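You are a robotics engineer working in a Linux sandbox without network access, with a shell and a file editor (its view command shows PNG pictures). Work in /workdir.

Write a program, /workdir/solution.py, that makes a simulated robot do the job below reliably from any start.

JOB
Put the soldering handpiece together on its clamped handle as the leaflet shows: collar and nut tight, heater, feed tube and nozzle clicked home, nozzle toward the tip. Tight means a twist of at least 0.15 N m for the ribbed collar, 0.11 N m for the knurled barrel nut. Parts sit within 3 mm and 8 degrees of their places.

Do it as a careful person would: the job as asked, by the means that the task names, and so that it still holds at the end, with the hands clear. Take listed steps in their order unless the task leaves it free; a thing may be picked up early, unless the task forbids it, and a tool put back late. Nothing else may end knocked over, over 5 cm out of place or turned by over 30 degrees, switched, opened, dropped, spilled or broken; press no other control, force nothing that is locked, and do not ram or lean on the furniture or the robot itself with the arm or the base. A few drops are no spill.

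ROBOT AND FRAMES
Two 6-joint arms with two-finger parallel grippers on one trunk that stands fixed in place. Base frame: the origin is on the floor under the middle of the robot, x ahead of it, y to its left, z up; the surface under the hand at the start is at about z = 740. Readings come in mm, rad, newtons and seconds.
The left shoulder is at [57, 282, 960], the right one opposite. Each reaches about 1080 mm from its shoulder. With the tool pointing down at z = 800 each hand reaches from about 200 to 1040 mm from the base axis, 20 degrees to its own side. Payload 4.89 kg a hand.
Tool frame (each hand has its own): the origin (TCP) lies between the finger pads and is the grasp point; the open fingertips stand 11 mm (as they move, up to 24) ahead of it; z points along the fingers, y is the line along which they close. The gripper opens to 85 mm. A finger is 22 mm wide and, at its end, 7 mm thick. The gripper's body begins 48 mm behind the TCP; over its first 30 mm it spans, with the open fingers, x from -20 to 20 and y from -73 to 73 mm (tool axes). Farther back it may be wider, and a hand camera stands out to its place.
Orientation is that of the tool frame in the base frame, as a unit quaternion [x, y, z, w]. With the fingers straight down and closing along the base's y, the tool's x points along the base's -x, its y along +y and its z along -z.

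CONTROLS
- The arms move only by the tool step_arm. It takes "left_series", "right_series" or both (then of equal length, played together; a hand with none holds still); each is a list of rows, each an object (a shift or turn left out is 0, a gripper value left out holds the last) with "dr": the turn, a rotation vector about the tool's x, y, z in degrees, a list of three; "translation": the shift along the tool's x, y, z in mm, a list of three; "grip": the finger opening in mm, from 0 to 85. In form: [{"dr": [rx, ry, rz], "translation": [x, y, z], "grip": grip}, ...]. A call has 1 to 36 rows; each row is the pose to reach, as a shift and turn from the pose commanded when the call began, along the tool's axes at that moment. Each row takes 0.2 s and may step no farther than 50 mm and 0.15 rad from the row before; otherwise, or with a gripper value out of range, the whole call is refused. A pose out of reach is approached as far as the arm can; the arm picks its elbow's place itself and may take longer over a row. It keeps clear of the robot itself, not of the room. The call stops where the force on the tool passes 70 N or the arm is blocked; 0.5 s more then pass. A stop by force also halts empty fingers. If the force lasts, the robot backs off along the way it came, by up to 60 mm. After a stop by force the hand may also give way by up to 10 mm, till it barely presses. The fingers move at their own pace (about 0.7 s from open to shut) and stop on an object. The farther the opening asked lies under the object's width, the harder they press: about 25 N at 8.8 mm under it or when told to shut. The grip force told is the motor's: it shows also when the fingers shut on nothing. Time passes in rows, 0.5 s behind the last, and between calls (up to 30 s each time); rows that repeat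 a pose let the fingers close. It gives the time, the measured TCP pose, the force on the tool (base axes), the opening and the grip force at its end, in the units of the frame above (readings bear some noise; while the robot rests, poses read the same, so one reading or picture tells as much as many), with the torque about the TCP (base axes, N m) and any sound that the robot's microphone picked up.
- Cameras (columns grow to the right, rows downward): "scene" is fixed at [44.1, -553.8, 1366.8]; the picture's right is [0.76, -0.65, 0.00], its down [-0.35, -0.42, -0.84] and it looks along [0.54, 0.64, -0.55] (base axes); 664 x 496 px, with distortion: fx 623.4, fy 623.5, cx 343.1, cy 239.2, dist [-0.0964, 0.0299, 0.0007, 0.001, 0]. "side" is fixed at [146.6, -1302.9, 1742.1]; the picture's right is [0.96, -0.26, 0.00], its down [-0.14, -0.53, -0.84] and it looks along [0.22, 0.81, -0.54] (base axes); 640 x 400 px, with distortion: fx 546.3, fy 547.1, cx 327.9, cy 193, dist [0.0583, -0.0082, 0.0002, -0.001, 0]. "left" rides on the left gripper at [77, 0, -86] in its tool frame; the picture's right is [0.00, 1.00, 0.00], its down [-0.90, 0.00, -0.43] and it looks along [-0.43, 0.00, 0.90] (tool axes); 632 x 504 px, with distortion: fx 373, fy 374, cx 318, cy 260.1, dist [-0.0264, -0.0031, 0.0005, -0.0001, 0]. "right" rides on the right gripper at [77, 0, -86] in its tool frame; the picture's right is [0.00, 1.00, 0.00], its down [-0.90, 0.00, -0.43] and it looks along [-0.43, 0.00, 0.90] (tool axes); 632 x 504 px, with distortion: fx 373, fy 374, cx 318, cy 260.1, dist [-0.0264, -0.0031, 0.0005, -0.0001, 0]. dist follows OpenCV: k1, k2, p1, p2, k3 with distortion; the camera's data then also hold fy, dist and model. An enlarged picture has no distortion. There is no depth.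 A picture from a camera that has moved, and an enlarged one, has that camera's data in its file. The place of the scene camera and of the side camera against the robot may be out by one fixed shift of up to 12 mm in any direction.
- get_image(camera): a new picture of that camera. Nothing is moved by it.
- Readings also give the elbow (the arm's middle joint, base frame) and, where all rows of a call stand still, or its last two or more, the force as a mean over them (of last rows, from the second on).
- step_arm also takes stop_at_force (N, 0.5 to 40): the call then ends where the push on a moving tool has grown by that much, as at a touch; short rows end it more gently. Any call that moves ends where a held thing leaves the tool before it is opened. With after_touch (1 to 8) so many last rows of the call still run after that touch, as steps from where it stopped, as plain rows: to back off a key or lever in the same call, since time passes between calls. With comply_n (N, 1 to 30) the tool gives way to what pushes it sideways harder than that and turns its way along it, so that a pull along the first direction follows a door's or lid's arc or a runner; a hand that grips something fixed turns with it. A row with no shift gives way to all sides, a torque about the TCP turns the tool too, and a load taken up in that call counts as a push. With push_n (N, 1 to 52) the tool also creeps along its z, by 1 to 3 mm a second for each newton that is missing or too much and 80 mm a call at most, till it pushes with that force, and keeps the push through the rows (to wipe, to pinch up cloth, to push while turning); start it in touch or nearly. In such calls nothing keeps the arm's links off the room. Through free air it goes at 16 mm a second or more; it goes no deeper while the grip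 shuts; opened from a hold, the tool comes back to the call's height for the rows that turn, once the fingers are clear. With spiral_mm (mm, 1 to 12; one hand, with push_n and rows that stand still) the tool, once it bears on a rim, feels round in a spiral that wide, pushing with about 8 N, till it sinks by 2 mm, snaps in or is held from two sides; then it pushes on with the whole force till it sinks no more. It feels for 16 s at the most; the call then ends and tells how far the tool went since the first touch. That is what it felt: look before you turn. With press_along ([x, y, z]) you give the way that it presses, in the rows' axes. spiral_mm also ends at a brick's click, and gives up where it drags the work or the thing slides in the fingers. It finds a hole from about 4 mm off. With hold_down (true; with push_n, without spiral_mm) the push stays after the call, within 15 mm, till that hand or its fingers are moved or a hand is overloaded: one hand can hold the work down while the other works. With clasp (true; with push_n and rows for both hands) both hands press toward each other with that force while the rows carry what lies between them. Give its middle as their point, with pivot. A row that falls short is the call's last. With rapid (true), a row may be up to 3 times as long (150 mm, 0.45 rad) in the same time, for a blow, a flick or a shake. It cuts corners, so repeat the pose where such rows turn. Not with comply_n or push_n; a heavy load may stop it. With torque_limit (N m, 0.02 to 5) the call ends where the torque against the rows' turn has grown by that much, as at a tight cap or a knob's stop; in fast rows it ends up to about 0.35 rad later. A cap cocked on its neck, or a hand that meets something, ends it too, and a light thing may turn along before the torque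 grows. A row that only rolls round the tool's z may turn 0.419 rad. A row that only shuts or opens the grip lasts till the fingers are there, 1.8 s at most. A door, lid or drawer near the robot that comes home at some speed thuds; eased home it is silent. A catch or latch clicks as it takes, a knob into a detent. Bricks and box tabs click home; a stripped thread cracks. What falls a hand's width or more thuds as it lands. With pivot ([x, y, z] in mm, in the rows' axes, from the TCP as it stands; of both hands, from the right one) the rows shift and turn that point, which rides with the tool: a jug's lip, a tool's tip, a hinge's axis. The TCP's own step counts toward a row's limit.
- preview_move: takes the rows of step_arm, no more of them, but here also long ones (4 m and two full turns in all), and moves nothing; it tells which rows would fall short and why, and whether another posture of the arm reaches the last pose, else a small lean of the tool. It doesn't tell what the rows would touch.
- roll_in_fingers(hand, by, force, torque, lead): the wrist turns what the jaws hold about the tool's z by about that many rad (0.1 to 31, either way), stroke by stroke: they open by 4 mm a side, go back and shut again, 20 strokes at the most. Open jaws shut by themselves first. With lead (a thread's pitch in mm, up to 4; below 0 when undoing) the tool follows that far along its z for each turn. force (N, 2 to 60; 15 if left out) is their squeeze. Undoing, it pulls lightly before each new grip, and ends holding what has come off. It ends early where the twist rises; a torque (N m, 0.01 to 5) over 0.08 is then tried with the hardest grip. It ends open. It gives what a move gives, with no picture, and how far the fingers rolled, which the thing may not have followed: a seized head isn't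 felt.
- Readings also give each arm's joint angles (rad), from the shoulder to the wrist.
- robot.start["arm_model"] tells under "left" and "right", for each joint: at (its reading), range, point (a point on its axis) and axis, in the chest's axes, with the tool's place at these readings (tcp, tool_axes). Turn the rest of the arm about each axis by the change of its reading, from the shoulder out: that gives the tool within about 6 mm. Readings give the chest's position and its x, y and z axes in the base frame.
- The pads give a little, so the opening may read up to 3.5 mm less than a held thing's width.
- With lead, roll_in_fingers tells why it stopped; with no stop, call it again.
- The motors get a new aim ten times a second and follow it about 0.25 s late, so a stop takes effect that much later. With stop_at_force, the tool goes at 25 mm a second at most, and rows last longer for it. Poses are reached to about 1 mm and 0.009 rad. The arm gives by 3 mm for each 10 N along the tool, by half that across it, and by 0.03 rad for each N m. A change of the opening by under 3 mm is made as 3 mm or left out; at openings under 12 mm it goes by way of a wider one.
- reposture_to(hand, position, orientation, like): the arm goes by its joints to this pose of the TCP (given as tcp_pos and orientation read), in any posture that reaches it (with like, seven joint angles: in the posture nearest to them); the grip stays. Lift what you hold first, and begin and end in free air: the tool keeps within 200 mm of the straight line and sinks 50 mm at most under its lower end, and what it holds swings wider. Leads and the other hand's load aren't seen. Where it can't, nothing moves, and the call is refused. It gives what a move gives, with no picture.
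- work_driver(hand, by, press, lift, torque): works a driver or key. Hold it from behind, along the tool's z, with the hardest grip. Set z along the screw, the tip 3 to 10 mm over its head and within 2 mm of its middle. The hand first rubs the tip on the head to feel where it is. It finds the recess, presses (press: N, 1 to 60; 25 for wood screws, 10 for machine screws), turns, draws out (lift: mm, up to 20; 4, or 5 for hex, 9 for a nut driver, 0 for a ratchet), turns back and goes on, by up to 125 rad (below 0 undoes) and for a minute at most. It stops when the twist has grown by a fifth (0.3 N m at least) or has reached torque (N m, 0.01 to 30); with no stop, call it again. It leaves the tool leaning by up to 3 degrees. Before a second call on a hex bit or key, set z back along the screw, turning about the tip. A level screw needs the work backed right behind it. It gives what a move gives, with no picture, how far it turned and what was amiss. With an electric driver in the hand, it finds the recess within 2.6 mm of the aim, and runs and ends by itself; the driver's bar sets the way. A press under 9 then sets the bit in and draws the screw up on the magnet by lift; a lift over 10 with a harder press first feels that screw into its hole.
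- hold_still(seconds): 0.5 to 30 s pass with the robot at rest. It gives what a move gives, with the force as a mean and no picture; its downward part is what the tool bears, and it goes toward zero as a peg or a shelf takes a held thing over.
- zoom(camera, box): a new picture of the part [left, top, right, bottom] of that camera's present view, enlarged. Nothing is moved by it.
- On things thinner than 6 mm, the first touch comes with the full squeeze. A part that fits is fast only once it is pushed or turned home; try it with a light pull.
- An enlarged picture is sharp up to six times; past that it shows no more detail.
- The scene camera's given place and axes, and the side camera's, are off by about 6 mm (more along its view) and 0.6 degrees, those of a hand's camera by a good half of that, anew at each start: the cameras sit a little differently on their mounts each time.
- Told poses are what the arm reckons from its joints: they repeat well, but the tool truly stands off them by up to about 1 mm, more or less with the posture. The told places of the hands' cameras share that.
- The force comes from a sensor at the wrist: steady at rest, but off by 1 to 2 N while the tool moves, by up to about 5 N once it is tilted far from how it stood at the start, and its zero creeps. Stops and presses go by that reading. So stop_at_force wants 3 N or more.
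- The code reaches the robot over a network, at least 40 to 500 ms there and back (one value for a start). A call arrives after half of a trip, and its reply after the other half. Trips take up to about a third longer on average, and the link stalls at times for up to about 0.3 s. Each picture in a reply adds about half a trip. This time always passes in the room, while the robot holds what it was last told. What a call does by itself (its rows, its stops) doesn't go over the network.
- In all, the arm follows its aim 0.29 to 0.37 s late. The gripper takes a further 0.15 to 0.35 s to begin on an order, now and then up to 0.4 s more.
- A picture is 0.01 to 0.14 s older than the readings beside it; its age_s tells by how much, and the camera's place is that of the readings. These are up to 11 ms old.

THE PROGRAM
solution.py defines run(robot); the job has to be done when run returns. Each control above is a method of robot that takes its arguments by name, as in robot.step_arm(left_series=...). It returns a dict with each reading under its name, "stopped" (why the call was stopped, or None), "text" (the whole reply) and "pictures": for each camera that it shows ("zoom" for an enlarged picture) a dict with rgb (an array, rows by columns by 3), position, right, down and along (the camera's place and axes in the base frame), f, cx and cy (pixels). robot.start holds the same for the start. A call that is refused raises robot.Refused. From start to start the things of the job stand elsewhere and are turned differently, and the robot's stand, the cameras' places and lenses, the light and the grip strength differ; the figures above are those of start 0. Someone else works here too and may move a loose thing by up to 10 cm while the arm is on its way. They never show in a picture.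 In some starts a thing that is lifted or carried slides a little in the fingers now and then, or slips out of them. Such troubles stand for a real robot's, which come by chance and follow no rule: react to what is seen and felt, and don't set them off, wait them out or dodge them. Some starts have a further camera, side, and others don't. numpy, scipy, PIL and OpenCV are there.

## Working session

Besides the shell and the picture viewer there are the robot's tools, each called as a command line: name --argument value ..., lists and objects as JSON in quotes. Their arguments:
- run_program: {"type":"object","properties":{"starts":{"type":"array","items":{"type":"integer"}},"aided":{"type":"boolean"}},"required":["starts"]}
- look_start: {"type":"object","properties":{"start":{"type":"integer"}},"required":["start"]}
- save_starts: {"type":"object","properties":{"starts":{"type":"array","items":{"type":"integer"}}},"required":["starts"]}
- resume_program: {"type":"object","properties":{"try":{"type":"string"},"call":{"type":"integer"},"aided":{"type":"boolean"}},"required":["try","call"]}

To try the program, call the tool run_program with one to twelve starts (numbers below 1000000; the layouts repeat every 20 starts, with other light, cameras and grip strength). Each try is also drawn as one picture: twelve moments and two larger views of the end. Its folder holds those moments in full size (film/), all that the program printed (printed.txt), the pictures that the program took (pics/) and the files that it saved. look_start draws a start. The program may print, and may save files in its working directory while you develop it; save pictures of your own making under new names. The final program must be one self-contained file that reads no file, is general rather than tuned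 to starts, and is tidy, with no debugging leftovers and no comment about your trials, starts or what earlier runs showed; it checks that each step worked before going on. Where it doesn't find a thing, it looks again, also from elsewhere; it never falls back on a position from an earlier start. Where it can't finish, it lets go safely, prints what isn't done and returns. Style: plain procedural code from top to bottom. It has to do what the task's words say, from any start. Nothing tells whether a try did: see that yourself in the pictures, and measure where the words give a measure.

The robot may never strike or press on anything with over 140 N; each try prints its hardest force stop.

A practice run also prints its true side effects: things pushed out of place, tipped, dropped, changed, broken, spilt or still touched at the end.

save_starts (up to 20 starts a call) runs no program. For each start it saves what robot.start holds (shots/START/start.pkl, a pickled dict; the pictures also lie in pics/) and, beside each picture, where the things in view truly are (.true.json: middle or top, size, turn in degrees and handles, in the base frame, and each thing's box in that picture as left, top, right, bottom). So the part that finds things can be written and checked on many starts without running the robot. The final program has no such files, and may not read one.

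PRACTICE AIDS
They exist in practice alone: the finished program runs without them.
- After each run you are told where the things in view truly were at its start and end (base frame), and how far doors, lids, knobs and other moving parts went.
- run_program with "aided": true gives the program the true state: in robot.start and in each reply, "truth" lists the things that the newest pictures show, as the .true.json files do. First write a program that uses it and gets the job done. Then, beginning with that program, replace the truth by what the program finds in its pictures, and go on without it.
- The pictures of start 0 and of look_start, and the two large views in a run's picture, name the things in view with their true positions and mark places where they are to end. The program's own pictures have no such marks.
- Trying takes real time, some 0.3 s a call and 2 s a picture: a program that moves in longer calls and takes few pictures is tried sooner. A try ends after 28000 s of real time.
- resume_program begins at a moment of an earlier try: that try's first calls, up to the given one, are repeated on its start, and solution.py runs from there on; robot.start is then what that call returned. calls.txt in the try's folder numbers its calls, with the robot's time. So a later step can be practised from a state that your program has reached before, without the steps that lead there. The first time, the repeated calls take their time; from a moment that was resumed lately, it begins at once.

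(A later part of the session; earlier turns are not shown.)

```bash
cd /workdir && cat src/50_planning.py
```

```text
# ---------------------------------------------------------------- room to move, and grasps

MAP_CORNER, MAP_SIZE = np.array([200, -600]), np.array([900, 1200])
# Room kept round the gripper, extra opening of the fingers, and what it costs to make do with that.
CLEARANCES = ((10, 14, 0.0), (5, 11, 0.4), (3, 8, 1.2), (2, 5, 3.0))
LINK_ROOM = 62


def cells(points):
    return tuple(np.clip(np.round(points[..., k] - MAP_CORNER[k]).astype(int), 0, MAP_SIZE[k] - 1) for k in (0, 1))


@functools.cache
def skin(name):
    return surface(HANDLE + CLAMP if name == 'handle' else BODIES[name], 0.8)


def middle(name):
    return np.array([0, 0, skin(name)[:, 2].max() / 2])


def relief(without=None):
    """Height maps of the bench, one cell to a mm, with everything grown sideways by each margin."""
    top = job['ground'].copy()
    points = np.vstack([apply(T, skin(name)) for name, T in job['things'].items() if name != without] + job['bumps'])
    np.maximum.at(top, cells(points), points[:, 2])
    return {m: cv2.dilate(top, np.ones((2 * m + 1,) * 2, np.uint8)) for m in [c[0] for c in CLEARANCES] + [LINK_ROOM]}


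def clear(maps, frames, width, room=CLEARANCES[-1], every=23):
    """For each frame whether the gripper can be let straight down to it, going by so few of its points."""
    points = gripper_skin(finger_gap(width, room))[::every] @ frames[:, :3, :3].transpose(0, 2, 1) + frames[:, None, :3, 3]
    return np.all(points[..., 2] > maps[room[0]][cells(points)] + 1.2, axis=1)


def finger_gap(width, room):
    return int(np.clip(round(width + room[1]), 13, 85))


def clearance(maps, T, width):
    """The cost and the finger opening for letting the gripper straight down to T, or None."""
    for room in CLEARANCES if clear(maps, T[None], width, every=7) else ():
        if clear(maps, T[None], width, room, 7) and clear(maps, T[None], width, room, 1):
            return room[2], finger_gap(width, room)
    return None


def links(hand, T):
    """Balls (x, y, z, radius) along the hand and arm with the tool at T, and what that posture costs; or None."""
    arm, z = job['arm'][hand], T[:3, 2]
    ahead = math.radians(arm_heading(hand, T))
    out, across = np.array([math.cos(ahead), math.sin(ahead), 0]), np.array([-math.sin(ahead), math.cos(ahead), 0])
    if abs(z @ across) > 0.9:
        return None
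    pivot = ((0, 0, z @ out) - z[2] * out) / math.hypot(z @ out, z[2])
    wrist = apply(T, (0, 0, -arm['hand']))
    knuckle = wrist - arm['wrist'] * pivot
    end = knuckle - arm['offset'] * across
    span = np.linalg.norm(end - arm['base'])
    roll = abs(math.degrees(math.atan2(pivot @ T[:3, 1], -pivot @ T[:3, 0])))
    if roll > 160 or not 170 < span < arm['upper'] + arm['fore'] - 30 or (end - arm['base']) @ out < 60:
        return None
    rise = (math.asin((end - arm['base'])[2] / span)
            + math.acos((arm['upper'] ** 2 + span ** 2 - arm['fore'] ** 2) / (2 * arm['upper'] * span)))
    elbow = arm['base'] + arm['upper'] * (math.cos(rise) * out + (0, 0, math.sin(rise)))
    points = np.vstack([apply(T, [(0, 0, 0), (0, 0, -50), (0, 0, -105), (77, 0, -95), (0, 0, -180)]),
                        wrist, knuckle, np.linspace(knuckle, end, 3)[1:], np.linspace(end, elbow, 6)[1:]])
    radii = [35, 70, 70, 35, 50] + [58] * (len(points) - 5)
    return np.column_stack([points, radii]), (roll / 130) ** 2 + max(0, span - 600) / 150


def posture(maps, hand, T, beside=()):
    """What it costs the arm to hold its tool at T, clear of the bench and of the other hand's poses; or None."""
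    found = links(hand, T)
    if found is None:
        return None
    balls, cost = found
    arm = balls[4:]
    if np.any(arm[:, 2] - arm[:, 3] < maps[LINK_ROOM][cells(arm)] + 10) or arm[:, 1].max() > job['left_end'] - 95:
        return None
    if arm[:, 0].max() > job['things']['handle'][0, 3] + 260:
        return None
    for theirs, _ in filter(None, (links(other(hand), U) for U in beside)):
        if (np.linalg.norm(balls[:, None, :3] - theirs[:, :3], axis=2) - balls[:, 3:] - theirs[:, 3]).min() < 18:
            return None
    return cost if links(hand, at_height(T, max(T[2, 3], job['table'] + 330))) else None


def visit(maps, hand, T):
    """What it costs an arm to come down to T from above while the other one is parked; or None."""
    beside = [parked(other(hand))]
    cost = posture(maps, hand, T, beside)
    return None if cost is None or posture(maps, hand, at_height(T, job['table'] + 300), beside) is None else cost


@functools.cache
def grasps(stretch, width, pitch):
    """Ways to lay the pads on a hold with the tool pitched so against it: (cost, the tool's frame in the hold's)."""
    (low, high), tip, found = stretch, fingertip(width), []
    axis = np.outer(np.arange(low, high, 0.25), (0, 0, 1))
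    pitched = stance((0, 0, (low + high) / 2), 0, pitch)
    for aside, depth in itertools.product((0, -3, 3, -6, 6, -8, 8, -9.5, 9.5), [*np.arange(-1, 4, 0.5), *np.arange(4, 20, 1.5)]):
        G = pitched @ shift(-aside, 0, depth - tip)
        q = apply(inv(G), axis)
        held = q[(np.abs(q[:, 0]) < 9.5) & (q[:, 2] < tip) & (q[:, 2] > tip - 30)]
        if len(held) >= 16:
            lowest = apply(G, [(-11, 0, tip), (11, 0, tip)])[:, 2].min()
            found.append(((max(0, min(12, high - low) - len(held) / 4) / 4) ** 2 + (held[:, 0].mean() / 10) ** 2
                          + ((tip - held[:, 2].mean() - 8) / 12) ** 2 + max(0, min(6, low + 3) - lowest) / 5, G))
    return sorted(found, key=lambda grasp: grasp[0])


def pinches(name, G, width):
    """Whether the gripper, shut to that width, would touch the part anywhere but at its hold."""
    p, slack = apply(inv(G), skin(name)[::5]), np.array([1.5, -0.4, 1.5])
    return any(np.all((p > s['span'][0] - slack) & (p < s['span'][1] + slack), axis=1).any() for s in gripper(width))


def slant(T):
    return 180 - lean(T)


def in_shadow(hand, goal, T):
    """Whether the handpiece stands between a part beside it and the camera of the tool at T."""
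    axis, eye = ((U - goal)[:2, 3] for U in (job['things']['handle'], camera(hand, T)))
    return 10 < np.linalg.norm(axis) < 40 and abs(wrap(heading(eye) - heading(axis))) < 13


def approaches(name, at, hold):
    """The ways to come at a hold from above, the cheapest first.

    Each is (cost, the part's frame, the turned hold's frame in that, the tool's rough frame in it, the pitch)."""
    keyed, level, found = PARTS[name].get('keyed'), heading(at[2]) if abs(at[2, 2]) < 0.98 else 0.0, []
    if not keyed:
        at, level = at @ turn('z', level), 0.0
    for spin, pitch in itertools.product((0, 180) if hold['flat'] else np.arange(0, 360, 15) + level,
                                         [*range(-180, 180, 10), -25, -15, 15, 25]):
        start, turned = (at, hold['at'] @ turn('z', spin)) if keyed or hold['flat'] else (at @ turn('z', spin), hold['at'])
        rough = turned @ stance((0, 0, np.mean(hold['stretch'])), 0, pitch) @ shift(z=-18)
        if abs((start @ rough)[2, 1]) < 0.2 and slant(start @ rough) < 56 and grasps(hold['stretch'], hold['width'], pitch):
            found.append(((slant(start @ rough) / 35) ** 2 + (pitch / 70) ** 2, start, turned, rough, pitch))
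    return sorted(found, key=lambda way: way[0])


def plan(name, at, goals, maps, hold):
    """The best way to carry a part by a hold from at to one of the goals, or None."""
    width, ends, best = hold['width'], {}, None
    for (cost, start, turned, rough, pitch), hand in itertools.product(approaches(name, at, hold), HANDS):
        cost, taking = cost + job['failures'].count(hand), visit(maps, hand, start @ rough)
        if taking is None or best and cost + taking > best['cost']:
            continue
        key = (hand, rough.tobytes())
        if key not in ends:
            costs = [(visit(maps, hand, g @ rough), g) for g in goals if slant(g @ rough) < 76]
            ends[key] = sorted([(c + 1.5 * in_shadow(hand, g, g @ rough), g) for c, g in costs if c is not None],
                               key=lambda c: c[0])[:6]
        if not ends[key]:
            continue
        grips, frames = (np.array(column) for column in zip(*grasps(hold['stretch'], width, pitch)))
        frames = turned @ frames
        fits = clear(maps, start @ frames, width)
        fits[fits] = np.any([clear(maps, goal @ frames[fits], width) for _, goal in ends[key]], axis=0)
        for total, G in zip(cost + taking + grips[fits], frames[fits]):
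            if best and total + ends[key][0][0] > best['cost'] - 0.25:
                break
            there = clearance(maps, start @ G, width)
            for setting, goal in ends[key] if there and not pinches(name, G, width) else ():
                here = clearance(maps, goal @ G, width)
                if here:
                    way = dict(cost=total + setting + there[0] + here[0] / 8, hand=hand, hold=hold, start=start, grasp=G,
                               goal=goal, open_to_take=there[1], open_to_leave=here[1])
                    best = min(best or way, way, key=lambda w: w['cost'])
                    break
    return best


def seat(name):
    return job['things']['handle'] @ PARTS[name]['seat']


def over_seat(name, T):
    """How far a part at T stands over where it comes to rest before any screwing."""
    return T[2, 3] - seat(name)[2, 3] - PARTS[name].get('thread', 0)


def on_guide(name, T):
    return np.linalg.norm((T - seat(name))[:2, 3]) < 3 and over_seat(name, T) > -10


def plan_fitting(name, at, maps):
    """A way to take a part to its seat, or to a little over it where it slides home by itself; or None."""
    spins = [0] if PARTS[name].get('keyed') else range(0, 360, 15)
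    for lift in (0,) if PARTS[name].get('keyed') or PARTS[name].get('clicks') else (0, 8, 16):
        goal = shift(z=PARTS[name].get('thread', 0) + lift) @ seat(name)
        way = plan(name, at, [goal @ turn('z', spin) for spin in spins], maps, PARTS[name]['holds'][0])
        if way:
            return way
    return None


def lying(name, tilt, spin=0):
    """A part's frame when it rests with that tilt on a top at height 0, its middle over the origin."""
    T = turn('y', tilt) @ turn('z', spin) @ frame(-middle(name))
    return shift(z=-apply(T, skin(name))[:, 2].min()) @ T


def on_free_patch(name, T, maps):
    """A part's frame, turned as T, on a free patch of the mat in front of the handle."""
    room = cv2.distanceTransform((maps[2] < job['table'] + 1).astype(np.uint8), cv2.DIST_L2, 5)
    x, y = job['things']['handle'][:2, 3] - (150, 0) - MAP_CORNER
    away = np.hypot(np.arange(MAP_SIZE[0])[:, None] - x, np.arange(MAP_SIZE[1]) - y)
    spot = np.unravel_index((np.minimum(room, 75) - 0.12 * away).argmax(), MAP_SIZE) + MAP_CORNER
    T = frame(R=T[:3, :3]) @ frame(-middle(name))
    return shift(*spot, job['table'] - apply(T, skin(name))[:, 2].min()) @ T


def in_the_open(name, T, maps):
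    return [on_free_patch(name, turn('z', yaw) @ T, maps) for yaw in range(0, 360, 45)]


def plan_shifting(name, at, goals, maps):
    """A way to carry a part to one of the goals on the mat, or to a little over it, by the first hold that will do; or None."""
    if not PARTS[name].get('keyed'):
        goals = goals + [goal @ turn('z', 180) for goal in goals]
    ways = (plan(name, at, [shift(z=lift) @ goal for goal in goals], maps, hold)
            for lift in (0, 16, 32) for hold in PARTS[name]['holds'] if goals)
    return next(filter(None, ways), None)


def plan_staging(name, at, maps):
    """A way to put a part where it can be fitted from, or else where it is one new grip away from that; or None."""
    way, good = None, []
    if name == 'nozzle' and not on_guide(name, at):
        # It is gripped anew best on the feed tube, however it is turned there.
        goals = [seat(name) @ turn('z', spin) for spin in range(30, 360, 30)]
        way = plan(name, at, [goal for goal in goals if plan_fitting(name, goal, maps)], maps, PARTS[name]['holds'][0])
    if name == 'bracket' and at[2, 2] < -0.7:
        # Stood on its eye with a lean, it falls right side up.
        good = in_the_open(name, turn('y', 65), maps)
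        way = plan_shifting(name, at, good, maps)
    # The rests that are most like the way the part lies come first.
    rests = sorted((lying(name, *rest) for rest in PARTS[name]['rests']),
                   key=lambda T: -(T[2, :3] @ at[2, :3] if PARTS[name].get('keyed') else -abs(lean(T) - lean(at))))
    for T in rests:
        if way is None:
            onward = [(plan_fitting(name, goal, maps), goal) for goal in in_the_open(name, T, maps)]
            goals = [goal for _, goal in sorted([(then['cost'], goal) for then, goal in onward if then], key=lambda c: c[0])]
            way = plan_shifting(name, at, goals[:3], maps) or plan_shifting(name, at, goals[3:], maps)
            good += goals
    return way or plan_shifting(name, at, [T for T in in_the_open(name, rests[0], maps) if plan_shifting(name, T, good, maps)], maps)
```

```bash
cd /workdir && cat src/70_handling.py
```

```text
# ---------------------------------------------------------------- taking and setting down

def resting(T, x):
    """A frame moved over the table and turned about the vertical."""
    return frame(T[:3, 3] + (x[0], x[1], 0)) @ turn('z', x[2]) @ frame(R=T[:3, :3])


def confirm(name, hand):
    """Looks at a loose part from close by and notes where it is, or forgets it where it has gone."""
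    at = job['things'][name]
    view = look(hand, apply(at, middle(name)), max(60, 2.6 * middle(name)[2]))
    sight = (view, BODIES[name], lambda x: inv(view['eye']) @ resting(at, x), in_view(view, [name]))
    turned = PARTS[name].get('keyed') or abs(at[2, 2]) < 0.98
    x = likeliest([sight], [(0, 0, yaw) for yaw in (range(-21, 22, 2) if turned else [0])], 12)
    x, (score,) = locate([sight], x, (6, 6, 2 if turned else 0.01), 12)
    show_sights('pick', [sight], x); print('confirm', name, '%.2f' % score, x)  #D
    if score < 0.45:
        del job['things'][name]
        raise Trouble(f'the {name} is no longer where it was')
    job['things'][name] = resting(at, x)


def take(name, way, maps):
    """Shuts the fingers on a part, and notes its frame in the tool's."""
    hand, grasp, hold, width = way['hand'], way['grasp'], way['hold'], way['hold']['width']
    park(other(hand))
    at = job['things'][name] = way['start']
    ready = grasp @ shift(z=-STANDOFF)
    top = job['table'] + 225 if on_guide(name, at) else apply(at, skin(name))[:, 2].max()
    rise = max(0, top + 12 - apply(at @ ready, gripper_skin(13))[:, 2].min())
    travel(hand, shift(z=rise) @ at @ ready, grip=way['open_to_take'])
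    if not on_guide(name, at):
        confirm(name, hand)
        at = job['things'][name]
    room = clearance(maps, at @ grasp, width)
    if not room:
        raise Trouble(f'the {name} lies a little elsewhere than planned')
    move(hand, shift(z=rise + 3) @ at @ ready, grip=room[1])
    if not feel(hand, (0, 0, -rise - 3), 5, pace=4):
        feel(hand, STANDOFF * job['aim'][hand][:3, 2], 5, pace=4)
    if tool(hand)[2, 3] > (at @ grasp)[2, 3] + 2.5:
        job['bumps'] += [apply(tool(hand), (0, side * (opening(hand) / 2 + 6), fingertip(opening(hand)))) for side in (-1, 1)]
        del job['things'][name]
        raise Trouble(f'the fingers met something beside the {name}')
    held = inv(tool(hand)) @ job['things'].pop(name)
    if not width - 3.6 < set_fingers(hand, 0) < width + 2:
        set_fingers(hand, room[1] + 3)
        raise Trouble(f'the fingers missed the {name}')
    # The pads centre the part between them and square it up.
    centre, axis = apply(held @ hold['at'], (0, 0, np.mean(hold['stretch']))), (held @ hold['at'])[:3, 2]
    squared = Rotation.from_rotvec(np.cross(axis, axis * (1, 0, 1))).as_matrix()
    job.update(held=(name, hand, frame(centre * (1, 0, 1), squared) @ frame(-centre) @ held), width=width, origin=at)


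def release(width):
    """Opens the fingers that hold a part and takes them clear."""
    hand, job['held'] = job['held'][1], None
    set_fingers(hand, width)
    move(hand, job['aim'][hand] @ shift(z=-STANDOFF), pace=7)
    rise_clear(hand)


def rise_clear(hand):
    """Lifts a hand straight up, slowly at first, till it is over everything."""
    move(hand, shift(z=20) @ job['aim'][hand], pace=7)
    move(hand, at_height(job['aim'][hand], max(job['aim'][hand][2, 3], job['table'] + 275)))


def set_down(goal, width):
    """Carries the held part to a place on or over the mat and lets go; forgets its place unless it rests as before."""
    name, hand, held = job['held']
    grounded = apply(goal, skin(name))[:, 2].min() < job['table'] + 1
    travel(hand, shift(z=22) @ goal @ inv(held), below=30)
    if not feel(hand, (0, 0, -18), 3, pace=3):
        feel(hand, (0, 0, -9 if grounded else -4), 3, pace=1)
    if grounded and abs(lean(goal) - lean(job['origin'])) < 30:
        job['things'][name] = goal
    release(width)


# ---------------------------------------------------------------- bringing a part onto the handle

def watch(hand, point, subjects, workers, maps, rank=0):
    """Brings a hand's camera to where it sees the subjects near a point well, clear of the other hand's poses."""
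    ahead, theirs = facing(hand, point), heading(point - camera(other(hand), workers[0])[:3, 3])
    about = dict({n: job['things'][n] for n in job['things'] if n not in job['loose']}, **subjects)
    choices = []
    for azimuth, distance in itertools.product(ahead + np.arange(-70, 71, 10), (270, 350)):
        T = viewpoint(hand, point, azimuth, 12, distance)
        cost = posture(maps, hand, T, workers)
        if cost is None or not clearance(maps, T, 71):
            continue
        into = inv(camera(hand, T))
        for name, U in subjects.items():
            hiders = [(BODIES[n], into @ V) for n, V in about.items() if n != name]
            hiders.append((shroud(opening(other(hand))), into @ workers[0]))
            counts = [(np.linalg.norm(apply(U, outline(BODIES[name], into @ U, h, 1.5)[:, :3]) - point, axis=1) < 22).sum()
                      for h in (hiders, ())]
            cost += 3 * (1 - counts[0] / max(counts[1], 1)) ** 2
        # How a keyed part is turned shows best along the way it points.
        name, U = next(iter(subjects.items()))
        cost += 2.5 * PARTS[name].get('keyed', 0) * math.sin(math.radians(azimuth - heading(U[:3, 0]))) ** 4
        apart = abs(wrap(2 * (azimuth - theirs))) / 2
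        choices.append((cost + ((apart - 60) / 35) ** 2 + ((azimuth - ahead) / 55) ** 2 + (distance - 270) / 40, T))
    if not choices:
        raise Trouble('there is no room to look from the side')
    T = sorted(choices, key=lambda c: c[0])[rank % len(choices)][1]
    print('watch', hand, 'ahead %.0f theirs %.0f azimuth %.0f' % (ahead, theirs, heading(camera(hand, T)[:3, 2])), np.sort([c[0] for c in choices])[:5], len(choices))  #D
    if np.linalg.norm((T - job['aim'][hand])[:3, 3]) > 40:
        travel(hand, T @ shift(z=-60), grip=85, within=50)
    move(hand, T, within=20)


def seek_in_fingers(sights, x, part):
    """Searches how the held part has slid, spun and swivelled between the pads; gives its frame."""
    name, hand, _ = job['held']
    axes, ticks = tool(hand)[:3, :3], np.arange(-10, 10.1, 0.5)
    shifts = np.stack(np.meshgrid(ticks, ticks[16:-16], ticks), -1).reshape(9, -1, 3) @ axes.T

    def tried(guess, cost):
        scores = [slider(view, contour(body, place(x), hiders), place(x), 12)(shifts @ view['eye'][:3, :3])
                  for view, body, place, hiders in sights(guess)[::2]]
        total = np.maximum(scores, 0.35).sum(0) - 0.025 * np.linalg.norm(shifts, axis=2) - cost
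        return total.max(), frame(shifts.reshape(-1, 3)[total.argmax()]) @ guess

    def spun(guess):
        return max((tried(guess @ turn('z', a), 0.003 * abs(a)) for a in (range(-24, 25, 2) if PARTS[name].get('keyed') else [0])),
                   key=lambda t: t[0])

    def swivelled(guess):
        pads = frame(apply(guess, (0, 0, np.mean(PARTS[name]['holds'][0]['stretch']))), axes)
        return max((tried(pads @ turn('y', a) @ inv(pads) @ guess, 0.06 * (a != 0) + 0.004 * abs(a)) for a in range(-30, 31, 2)),
                   key=lambda t: t[0])

    score, found = spun(swivelled(spun(part)[1])[1])
    if score < 1.2:
        other_score, lower_down = spun(swivelled(spun(shift(z=-15) @ part)[1])[1])
        if other_score > score + 0.2:
            return lower_down
    return found


def gauge(onto, mouth, first):
    """Measures the held part and the mouth that takes it with both cameras; gives their frames.

    It builds on what was measured last, and searches afresh at first and where the pictures don't bear that out."""
    name, hand, held = job['held']
    guide = job['things'][onto] @ frame(mouth)
    spot = (guide + tool(hand) @ held)[:3, 3] / 2 + (0, 0, 3)
    views = [look(h, spot, 75 if first else 56) for h in (hand, other(hand))]
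    own, around = views[0], [(in_view(view), in_view(view, [onto])) for view in views]
    pickle.dump((onto, mouth, first, job['held'], job['things'], job['read'][hand + '_gripper_width']), open('g%03d.pkl' % own['n'], 'wb'))  #D

    def sights(part):
        """In x: the part's and the mouth's motions, and how far the side camera is out."""
        found = []
        for share, (view, (everything, others)) in enumerate(zip(views, around)):
            into = inv(view['eye'])
            fingers = [(own['fingers'], into @ own['tool'])] * share
            found += [(view, BODIES[name], lambda x, into=into, share=share:
                       into @ frame(share * x[12:]) @ part @ nudge(x[:6]), fingers + everything),
                      (view, BODIES[onto], lambda x, into=into, share=share:
                       into @ frame(share * x[12:]) @ guide @ nudge(x[6:12]) @ inv(frame(mouth)),
                       fingers + [(BODIES[name], into @ part)] + others)]
        return found

    spin = [1 if PARTS.get(n, {}).get('keyed') else 0.01 for n in (name, onto)]
    part = own['tool'] @ held
    for wide in (False, True)[first:]:
        start = prior = np.zeros(15) if wide or job['gauged'] is None else job['gauged']
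        slack, room = 0.4 if prior.any() else 1.5, 0.3 if wide else 0.1
        spread = (room, room, room, 0.3, 0.3, spin[0], slack, slack, 0.6, 0.4, 0.4, spin[1], slack, slack, slack)
        if not prior.any():
            start, _ = locate(sights(part)[1::2], prior, spread, 5)
        if wide:
            part = seek_in_fingers(sights, start, part)
        x = fit(sights(part), start, spread, prior=prior, reaches=(6, 4, 2.5, 2)[wide:])
        scores = [agreement(view, body, place(x), hiders) for view, body, place, hiders in sights(part)]
        if wide and min(scores) < 0.5:
            x, scores = max((x, scores), locate(sights(part), np.r_[x[:6], prior[6:]], (2, 2, 2) + spread[3:], 3.5), key=lambda f: sum(f[1]))
        D = inv(own['tool']) @ part @ nudge(x[:6]); print('gauge', name, 'wide' if wide else '', np.array(scores), 'slid', (D - held)[:3, 3], rotvec(D @ inv(held)), x[6:9], x[12:])  #D
        if scores[0] > 0.5 and scores[2] > 0.35 and max(scores[1], scores[3]) > 0.55:
            break
    show_sights('gauge', sights(part), x)  #D
    far = np.linalg.norm((part @ nudge(x[:6]) - own['tool'] @ held)[:3, 3]) > 5
    if scores[0] < 0.42 and scores[2] < 0.6 or far and scores[2] < 0.2 or max(scores[1], scores[3]) < 0.45:
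        raise Trouble(f'the {name} and its place are not seen clearly')
    job.update(held=(name, hand, inv(own['tool']) @ part @ nudge(x[:6])), gauged=np.r_[np.zeros(6), x[6:]])
    return part @ nudge(x[:6]), guide @ nudge(x[6:12])


def align(goal, onto, mouth, within, first):
    """Brings the held part in line 4 mm over a mouth; gives the mouth's height."""
    name, hand, _ = job['held']
    tries = 0
    for k in range(8):
        part, guide = gauge(onto, mouth, first and k == 0)
        wanted = frame(guide[:3, 3] + (0, 0, 4), goal[:3, :3])
        if not PARTS[name].get('keyed'):
            wanted = wanted @ turn('z', rotvec(inv(wanted) @ part)[2])
        off, tilts = (part - wanted)[:3, 3], rotvec(inv(wanted) @ part)
        print('align', name, 'off', off, 'tilts', tilts)  #D
        aside = math.hypot(*off[:2])
        if aside < within + 0.04 * k and abs(off[2]) < 2.5 and np.all(np.abs(tilts) < np.array([0.7, 0.7, 1.5]) + 0.05 * k):
            break
        tries = 1 if aside > 1.4 or abs(off[2]) > 2.5 or np.abs(tilts).max() > 2 else tries + 1
        error = inv(part) @ wanted
        aim = part @ nudge(np.r_[error[:3, 3], rotvec(error)] / tries) @ inv(part) @ job['aim'][hand]
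        above = [at_height(job['aim'][hand], aim[2, 3] + 2)] if off[2] < -2.5 else []
        move(hand, *above, shift(1.5, 1.5, 2) @ aim, aim, pace=12)
    return guide[2, 3]


def height_of_held():
    _, hand, held = job['held']
    return (tool(hand) @ held)[2, 3]


def thread_on(goal, maps, rank):
    """Brings the held part over the handle and down through each mouth on its way."""
    name, hand, held = job['held']
    for k, (onto, mouth, within) in enumerate(PARTS[name]['mouths']):
        spot = apply(job['things'][onto], mouth)
        over = frame(spot + (0, 0, 4), goal[:3, :3])
        if k == 0:
            travel(hand, shift(z=54) @ over @ inv(held), below=45)
            if feel(hand, (0, 0, -40), 5, pace=4):
                # It hangs lower in the fingers than it did.
                job['held'] = (name, hand, inv(tool(hand)) @ at_height(tool(hand) @ held, spot[2]))
                move(hand, shift(z=18) @ job['aim'][hand], pace=7)
        elif feel(hand, (0, 0, over[2, 3] - height_of_held()), 4, pace=4):
            raise Trouble(f'the {name} caught on its way down')
        poses = [T @ inv(job['held'][2]) for T in (over, shift(z=14) @ over, goal)]
        watch(other(hand), spot, {name: over, onto: job['things'][onto]}, poses, maps, rank)
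        job['gauged'] = None
        for force in (7, 9, 11, None):
            if force is None:
                raise Trouble(f'the {name} does not enter')
            rim = align(goal, onto, mouth, within, first=k == 0 and force == 7)
            hover = job['aim'][hand]
            touched = feel(hand, (0, 0, rim - 12 - height_of_held()), force, pace=1)
            print('enter', name, touched, 'depth %.1f' % (rim - height_of_held()))  #D
            if not touched or height_of_held() < goal[2, 3] + SNAP_REACH:
                break
            move(hand, hover, pace=5)


def lower(goal):
    """Lets the held part down its guide to the goal; where it catches, feels round for the way and turns it to and fro."""
    name, hand, held = job['held']
    beyond, start = 4 if over_seat(name, goal) < 4 else 0, job['aim'][hand]
    deep_enough = goal[2, 3] + (SNAP_REACH + 1 if PARTS[name].get('clicks') else 2.4)
    for twist in (0, 3, -3, 6, -6, 9, -9, 12, -12)[:9 if name == 'bracket' else 5]:
        if twist:
            move(hand, at_height(start @ held @ turn('z', twist) @ inv(held), job['aim'][hand][2, 3] + 2))
        if job['read'][hand + '_contact_force'][2] < 5 or twist:
            feel(hand, (0, 0, goal[2, 3] - height_of_held() - beyond), 6 if twist else 4, pace=2)
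        print('sunk', name, '%.1f' % (height_of_held() - goal[2, 3]))  #D
        if height_of_held() > deep_enough and not PARTS[name].get('keyed'):
            play(hand, [job['aim'][hand]] * 2, push_n=6, spiral_mm=1.5, press_along=(-job['aim'][hand][2, :3]).tolist())
            resume_aim(hand)
            print('spiralled', name, '%.1f' % (height_of_held() - goal[2, 3]))  #D
        if height_of_held() < deep_enough:
            return
    raise Trouble(f'the {name} caught on its way down')


def click_home():
    """Presses the held part down till its click has been heard, or till it withstands a light pull."""
    name, hand, held = job['held']
    for force in (18 if name in job['clicked'] else 25, 33):
        for _ in range(2):
            # The click itself draws the part on, which may end the first push early.
            if job['read'][hand + '_contact_force'][2] < 8:
                feel(hand, (0, 0, -max(0, over_seat(name, tool(hand) @ held)) - force / 2.7), force, pace=0.5)
        print('pressed', name, '%.1f' % over_seat(name, tool(hand) @ held), job['clicked'])  #D
        play(hand, [shift(z=0.3 * max(0, job['read'][hand + '_contact_force'][2])) @ job['aim'][hand]] * 2)
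        if name not in job['clicked'] and over_seat(name, tool(hand) @ held) < 1 and feel(hand, (0, 0, 4), 3, pace=0.4):
            feel(hand, (0, 0, -8), 15, pace=0.5)
            job['clicked'].add(name)
        if name in job['clicked']:
            return


def examine(name, hand, expected):
    """Looks at a part on the handle; gives its agreement, and its frame there, measured against the handle."""
    H, keyed = job['things']['handle'], PARTS[name].get('keyed')
    top = apply(expected, 2 * middle(name))
    view = look(hand, (top + apply(H, (0, 0, 100))) / 2, max(70, top[2] - H[2, 3] - 75))
    into, hiders = inv(view['eye']), in_view(view, [name, 'handle'])
    base = (view, HANDLE, lambda x: into @ frame(x) @ H, hiders + [(BODIES[name], into @ expected)])
    x, _ = locate([base], np.zeros(3), (1.5, 1.5, 1.5), 4)
    trued = into @ frame(x)
    sight = (view, BODIES[name], lambda y: trued @ expected @ nudge(y), in_view(dict(view, eye=inv(trued)), [name]))
    y = likeliest([sight], [(0, 0, 0, 0, 0, spin) for spin in (range(-12, 13, 3) if keyed else [0])], 8)
    y, (score,) = locate([sight], y, (0.4, 0.4, 6, 1, 1, 3 if keyed else 0.01), 8)
    show('exam', view, [(HANDLE, base[2](x), base[3]), (BODIES[name], sight[2](y), sight[3])]); print('examine', name, '%.2f' % score, x, y, 'over %.1f' % over_seat(name, expected @ nudge(y)))  #D
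    return score, expected @ nudge(y)
```

```bash
cd /workdir && cat src/90_main.py src/60_finding.py
```

```text
# ---------------------------------------------------------------- the job

def inspect(name, hand):
    """Looks from the side for a part at its seat, then higher up its guide, and notes its place or forgets it."""
    expected = shift(z=PARTS[name].get('thread', 0) / 2) @ seat(name) @ turn('z', job['spin'])
    job['things'].pop(name, None)
    for rank, lift in ((0, 0), (2, 0), (2, 15), (2, 30)):
        if lift == 0:
            watch(hand, apply(expected, middle(name)), {name: expected}, [job['aim'][other(hand)]], relief(), rank)
        score, T = examine(name, hand, shift(z=lift) @ expected)
        if score > 0.5 and on_guide(name, T):
            job['things'][name] = T
            return


def askew(name, T):
    """How far a part at T is turned from the way that it has to point."""
    return rotvec(inv(seat(name)) @ T)[2] if PARTS[name].get('keyed') else 0.0


def sits(name):
    """Whether a part was last seen at its place, and has clicked where it has to."""
    T = job['things'].get(name)
    return (T is not None and on_guide(name, T) and over_seat(name, T) < 2.4 and abs(askew(name, T)) < 5.5
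            and (name in job['clicked'] or not PARTS[name].get('clicks')))


def fit_held(goal, maps):
    """Brings the held part down its guide to the goal, trying again with other views of it."""
    for rank in (0, 2, 4):
        try:
            thread_on(goal, maps, rank)
            return lower(goal)
        except Trouble as trouble:
            if not job['held'] or rank == 4:
                raise
            print(f'Setback: {trouble}.')
            rise_clear(job['held'][1])
            park(other(job['held'][1]))


def carry(name):
    """Takes a part to its seat, or first to a place from which it can be taken there."""
    at, maps = job['things'][name], relief(name)
    way = plan_fitting(name, at, maps) or plan_staging(name, at, maps)
    job['bumps'] = []
    if not way:
        del job['things'][name]
        raise Trouble(f'there is no room to take the {name}')
    hand, goal, job['worker'] = way['hand'], way['goal'], way['hand']
    print('way', name, 'fit' if on_guide(name, goal) else 'stage', way['hand'], '%.1f' % way['cost'], 'slant %.0f %.0f' % (slant(way['start'] @ way['grasp']), slant(way['goal'] @ way['grasp'])), inv(way['grasp'])[:3, 3], way['open_to_take'], way['open_to_leave'], 'over %.0f spin %.0f' % (over_seat(name, goal), askew(name, goal)))  #D
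    take(name, way, maps)
    if not on_guide(name, at):
        move(hand, shift(z=20) @ job['aim'][hand], pace=7)
    elif feel(hand, (0, 0, 80), 8 if abs(askew(name, at)) < 5.5 else 25, pace=2):
        # It withstands the pull, so it is fast already.
        feel(hand, (0, 0, -6), 10, pace=1)
        job['clicked'].add(name)
        release(way['open_to_take'])
        return inspect(name, other(hand))
    if not on_guide(name, goal):
        return set_down(goal, way['open_to_leave'])
    job['clicked'].discard(name)
    job['spin'] = askew(name, goal)
    fit_held(goal, maps)
    if PARTS[name].get('clicks'):
        click_home()
    release(way['open_to_leave'])
    inspect(name, other(hand))


def tighten(name):
    """Screws a part down from above till the twist rises to half as much again as is asked; tells whether it is tight."""
    H, width = job['things']['handle'], PARTS[name]['holds'][0]['width']
    highest = max(apply(T, skin(n))[:, 2].max() for n, T in job['things'].items() if n not in job['loose'])
    height = max(seat(name)[2, 3] + 8 + fingertip(width), highest + 2.8 + PALM)
    poses = {hand: stance((*H[:2, 3], height), facing(hand, H[:3, 3])) for hand in HANDS}
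    hand = min(HANDS, key=lambda h: links(h, poses[h])[1])
    park(other(hand))
    travel(hand, shift(z=60) @ poses[hand], grip=width + 12)
    if feel(hand, (0, 0, -60), 5, pace=4) and tool(hand)[2, 3] > height + 2:
        del job['things'][name]
        raise Trouble(f'the fingers do not get round the {name}')
    tight = False
    for _ in range(5):
        reply = act('roll_in_fingers', hand=hand, by=12.5, torque=1.5 * PARTS[name]['twist'], lead=0.2)
        resume_aim(hand)
        move(hand, poses[hand])
        tight = 'torque' in (reply['stopped'] or '') and reply['fingers rolled'] < 0.3
        if tight:
            break
    rise_clear(hand)
    inspect(name, other(hand))
    return tight and name in job['things'] and abs((job['things'][name] - seat(name))[2, 3]) < 2.2


def free_hands():
    """After a setback: lays down on the mat what is still held, and takes both hands out of the way."""
    for _ in range(3):
        try:
            if job['held']:
                name, hand, _ = job['held']
                rise_clear(hand)
                park(other(hand))
                set_down(on_free_patch(name, job['origin'], relief()), min(85, job['width'] + 14))
            for hand in HANDS:
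                rise_clear(hand)
                park(hand)
            return
        except Trouble as trouble:
            print(f'Setback: {trouble}.')


def install(name):
    """Gets one part to its place and makes it fast, going over it again after a setback."""
    idle, job['failures'] = 0, []
    for _ in range(10):
        job['origin'] = None
        try:
            if name not in job['things']:
                inspect(name, 'right')
            if name not in job['things']:
                retrace(name)
            if not sits(name):
                carry(name)
            snap('carried_' + name)  #D
            if sits(name) and ('twist' not in PARTS[name] or tighten(name)):
                job['things'][name] = seat(name)
                job['loose'].remove(name)
                snap('done_' + name)  #D
                return
        except Trouble as trouble:
            print(f'Setback: {trouble}.')
            if job['held'] or name in job['things']:
                job['failures'].append(job['worker'])
            free_hands()
            snap('setback_' + name)  #D
        idle = idle + 1 if job['origin'] is None else 0
        if idle == 4:
            break
    raise Trouble(f'the {name} could not be fitted')


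def get_bearings():
    """Finds the handle, trues both hand cameras on it, and finds the parts."""
    for hand in HANDS:
        park(hand)
    job['things']['handle'], found = find_handle(), []
    for hand in HANDS:
        park(other(hand))
        job['things']['handle'] = calibrate(hand)
        found.append(job['things']['handle'][:3, 3].copy())
    job['things']['handle'][:3, 3] = np.mean(found, axis=0)
    job['table'] = job['things']['handle'][2, 3]
    survey()


def run(robot):
    take_stock(robot)
    start_log()  #D
    try:
        get_bearings()
        snap('surveyed')  #D
        for name in PARTS:
            install(name)
    except Trouble as trouble:
        print(f'Giving up: {trouble}.')
    free_hands()
    print('Not done: ' + ', '.join(job['loose']) + '.' if job['loose'] else 'The handpiece is assembled.')


# ---------------------------------------------------------------- finding things

def facing(hand, point):
    return heading(point - job['arm'][hand]['base'])


def viewpoint(hand, point, azimuth, elevation, distance, off_centre=0.0):
    """The tool's pose from which its camera sees a point from that way and distance."""
    T = stance((0, 0, 0), azimuth, 64.6 - elevation - off_centre)
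    sight = apply(turn('z', azimuth) @ turn('y', elevation), (distance, 0, 0))
    return frame(point - sight - camera(hand, T)[:3, 3]) @ T


def in_view(view, without=()):
    """The fingers and the known things, as what may hide something in a view."""
    into = inv(view['eye'])
    return [(view['fingers'], into @ view['tool'])] + [
        (BODIES[name], into @ T) for name, T in job['things'].items()
        if name not in without and in_picture(view, pixels(view, apply(into @ T, skin(name)[::200])), -30).any()]


def colours(rgb):
    """Per pixel how green it is against red and against blue, and how bright, all as logarithms."""
    level = np.log(rgb.astype(np.float32) + 4)
    return np.dstack([level[..., 1] - level[..., 0], 1.5 * (level[..., 1] - level[..., 2]), level.mean(2)])


def lay_flat(view):
    """The view laid on the map at the table's height, which cells it shows, and the mat's colour in it."""
    into = inv(view['eye'])
    free = np.ones(view['rgb'].shape[:2], np.uint8)
    for solid in view['fingers']:
        corners = pixels(view, apply(into @ view['tool'], list(itertools.product(*solid['span'].T))))
        cv2.fillConvexPoly(free, cv2.convexHull(corners.astype(np.int32)), 0)
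    x, y = (np.float32(np.outer(np.arange(MAP_SIZE[k]), into[:3, k])) for k in (0, 1))
    q = x[:, None] + y + np.float32(apply(into, (*MAP_CORNER, job['table'])))
    uv = pixels({key: np.float32(view[key]) for key in ('f', 'centre')}, q)
    seen = in_picture(view, uv, view['f'] / 90) & (sample(cv2.erode(free, disc(view['f'] / 90)), uv) > 0) & (q[..., 2] > 0)
    soft = cv2.GaussianBlur(view['rgb'], (0, 0), 0.8)
    near = colours(soft[:len(soft) // 2:8, ::8]).reshape(-1, 3)
    return sample(soft, uv), seen, np.median(near[near[:, 0] >= np.median(near[:, 0])], axis=0)


def disc(radius):
    return cv2.getStructuringElement(cv2.MORPH_ELLIPSE, (2 * int(radius) + 1,) * 2)


def grown(mask, radius):
    """A mask grown by the radius, or shrunk where that is below 0."""
    if radius < 0:
        return ~grown(~mask, -radius)
    return cv2.distanceTransform(np.uint8(~mask), cv2.DIST_L2, 5) <= radius


def patches(mask, least):
    """The connected patches of a mask that have at least that many cells."""
    count, labels, stats, _ = cv2.connectedComponentsWithStats(np.uint8(mask))
    return [labels == k for k in range(1, count) if stats[k, cv2.CC_STAT_AREA] >= least]


def lookouts(centre, ahead, aside, inward, pitch):
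    """Puts both hands high over the bench, ahead of a place and to either side of it, turned inward by so much."""
    for hand, side in zip(HANDS, (1, -1)):
        p = (centre[0] + ahead, centre[1] + side * aside, job['table'] + 340)
        travel(hand, stance(p, -side * inward, pitch), grip=85)


def find_handle():
    """Seeks the blue clamp with the handle on it; gives the handle's frame roughly."""
    for centre in ((450, 30), (560, 0), (360, 0)):
        lookouts(centre, 0, 190, 0, 10)
        views, found = [look(hand) for hand in HANDS], []
        for view in views:
            flat, seen, mat = lay_flat(view)
            tint = colours(flat) - mat
            blue = seen & (tint[..., 1] < -0.5) & (tint[..., 0] > -0.3)
            for patch in patches(grown(blue, 3), 3000):
                x, y = np.argwhere(patch).mean(0) + MAP_CORNER
                spots = np.array([(x + dx, y + dy, job['table']) for dx in range(-28, 29, 2) for dy in range(-28, 29, 2)])
                for yaw in range(-90, 90, 5):
                    scores = sweep(view, 'handle', turn('z', yaw), spots, 1)
                    found.append((scores.max(), frame(spots[scores.argmax()]) @ turn('z', yaw), view))
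        score, H, view = max(found, key=lambda f: f[0], default=(0, None, None))
        if score > 0.35:
            sight = (view, HANDLE + CLAMP, lambda x: inv(view['eye']) @ resting(H, x), ())
            H = resting(H, fit([sight], np.zeros(3), (3, 3, 3), reaches=(3, 2)))
            print('handle', score, H[:3, 3], heading(H[:3, 0]))  #D
            return H
    raise Trouble('the clamped handle is not to be seen')


def calibrate(hand):
    """Looks at the handle from several sides to learn where it stands and how the camera truly sits."""
    H = job['things']['handle']
    neck, ahead = apply(H, (0, 0, NECK_TOP - 10)), facing(hand, H[:3, 3])
    steepest = next((p for p in range(-25, 15, 5) if links(hand, stance(neck + (0, 0, 50), ahead, p))), 15)
    poses = [stance(neck + (0, 0, 50), ahead + yaw, pitch) for yaw, pitch in ((-85, 0), (0, steepest), (85, 0), (0, 0))]
    travel(hand, poses[0], grip=85)
    shots = []
    for T in poses + [viewpoint(hand, neck, ahead, 25, 190)]:
        move(hand, T)
        shots.append((look(hand, neck, 65), HANDLE, shift(z=120), [(0, 0, 125)]))
        if T is poses[1]:
            shots.append((look(hand, H[:3, 3], 160), CLAMP, shift(z=10), [(0, -45, 10), (0, 45, 10)]))
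    marks, lugs = [], np.zeros(2)
    for view, body, centre, points in shots:
        at = inv(view['eye']) @ H @ centre
        sight = (view, body, lambda x: frame(x[:3]) @ at @ nudge([0, 0, 0, *x[3:]]) @ inv(centre),
                 in_view(view, ['handle'] if body is HANDLE else []))
        x = likeliest([sight], [(0, 0, depth, 0, 0, 0) for depth in range(-15, 16, 3)], 18)
        x, (score,) = locate([sight], x, (3, 3, 3, 0.3, 0.3, 0.3 if body is HANDLE else 3), 18)
        show_sights('cal', [sight], x); print('cal', round(score, 2), x)  #D
        T = sight[2](x)
        marks += [(view['told'], p, apply(T, p)) for p in points if score > 0.45]
        if body is HANDLE:
            lugs += [agreement(view, HANDLE[2:], T @ turn('z', yaw), [(HANDLE[:1], T)]) for yaw in (0, 180)]
    if len(marks) < 6:
        raise Trouble('the handle is not seen clearly')

    def placed(x):
        return H @ nudge([*x[6:9], 0, 0, x[9]])

    def misses(x):
        seen = [(apply(inv(told @ nudge(x[:6])) @ placed(x), p), q) for told, p, q in marks]
        return np.concatenate([x / (3, 3, 5, 0.4, 0.4, 0.4, 10, 10, 3, 3)]
                              + [[*(p[:2] - q[:2] * p[2] / q[2]) / 0.3, (p[2] - q[2]) / 2] for p, q in seen])

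    x = least_squares(misses, np.zeros(10), loss='soft_l1', f_scale=2).x
    print('calibrated', hand, x, placed(x)[:3, 3], heading(placed(x)[:3, 0]), np.abs(misses(x)[10:]).max(), lugs)  #D
    job['trim'][hand] = nudge(x[:6])
    return placed(x) @ turn('z', 180 * lugs.argmax())


def look_round(point, size):
    """Enlarged views of a point from three sides, taken by the hand that gets round it best."""
    maps, tours = relief(), {hand: [] for hand in HANDS}
    for hand in HANDS:
        park(hand)
    for hand, azimuth in itertools.product(HANDS, range(-110, 111, 10)):
        poses = [viewpoint(hand, point, facing(hand, point) + azimuth, 55, distance) for distance in (330, 425)]
        tours[hand] += [T for T in poses if posture(maps, hand, T, [job['aim'][other(hand)]]) is not None
                        and (clearance(maps, T, 71) or [1])[0] == 0][:1]
    hand, views = max(HANDS, key=lambda h: len(tours[h])), []
    for k in (0, len(tours[hand]) // 2, -1) if tours[hand] else ():
        travel(hand, tours[hand][k], grip=85, within=40)
        views.append(look(hand, point, size))
    park(hand)
    return views
```

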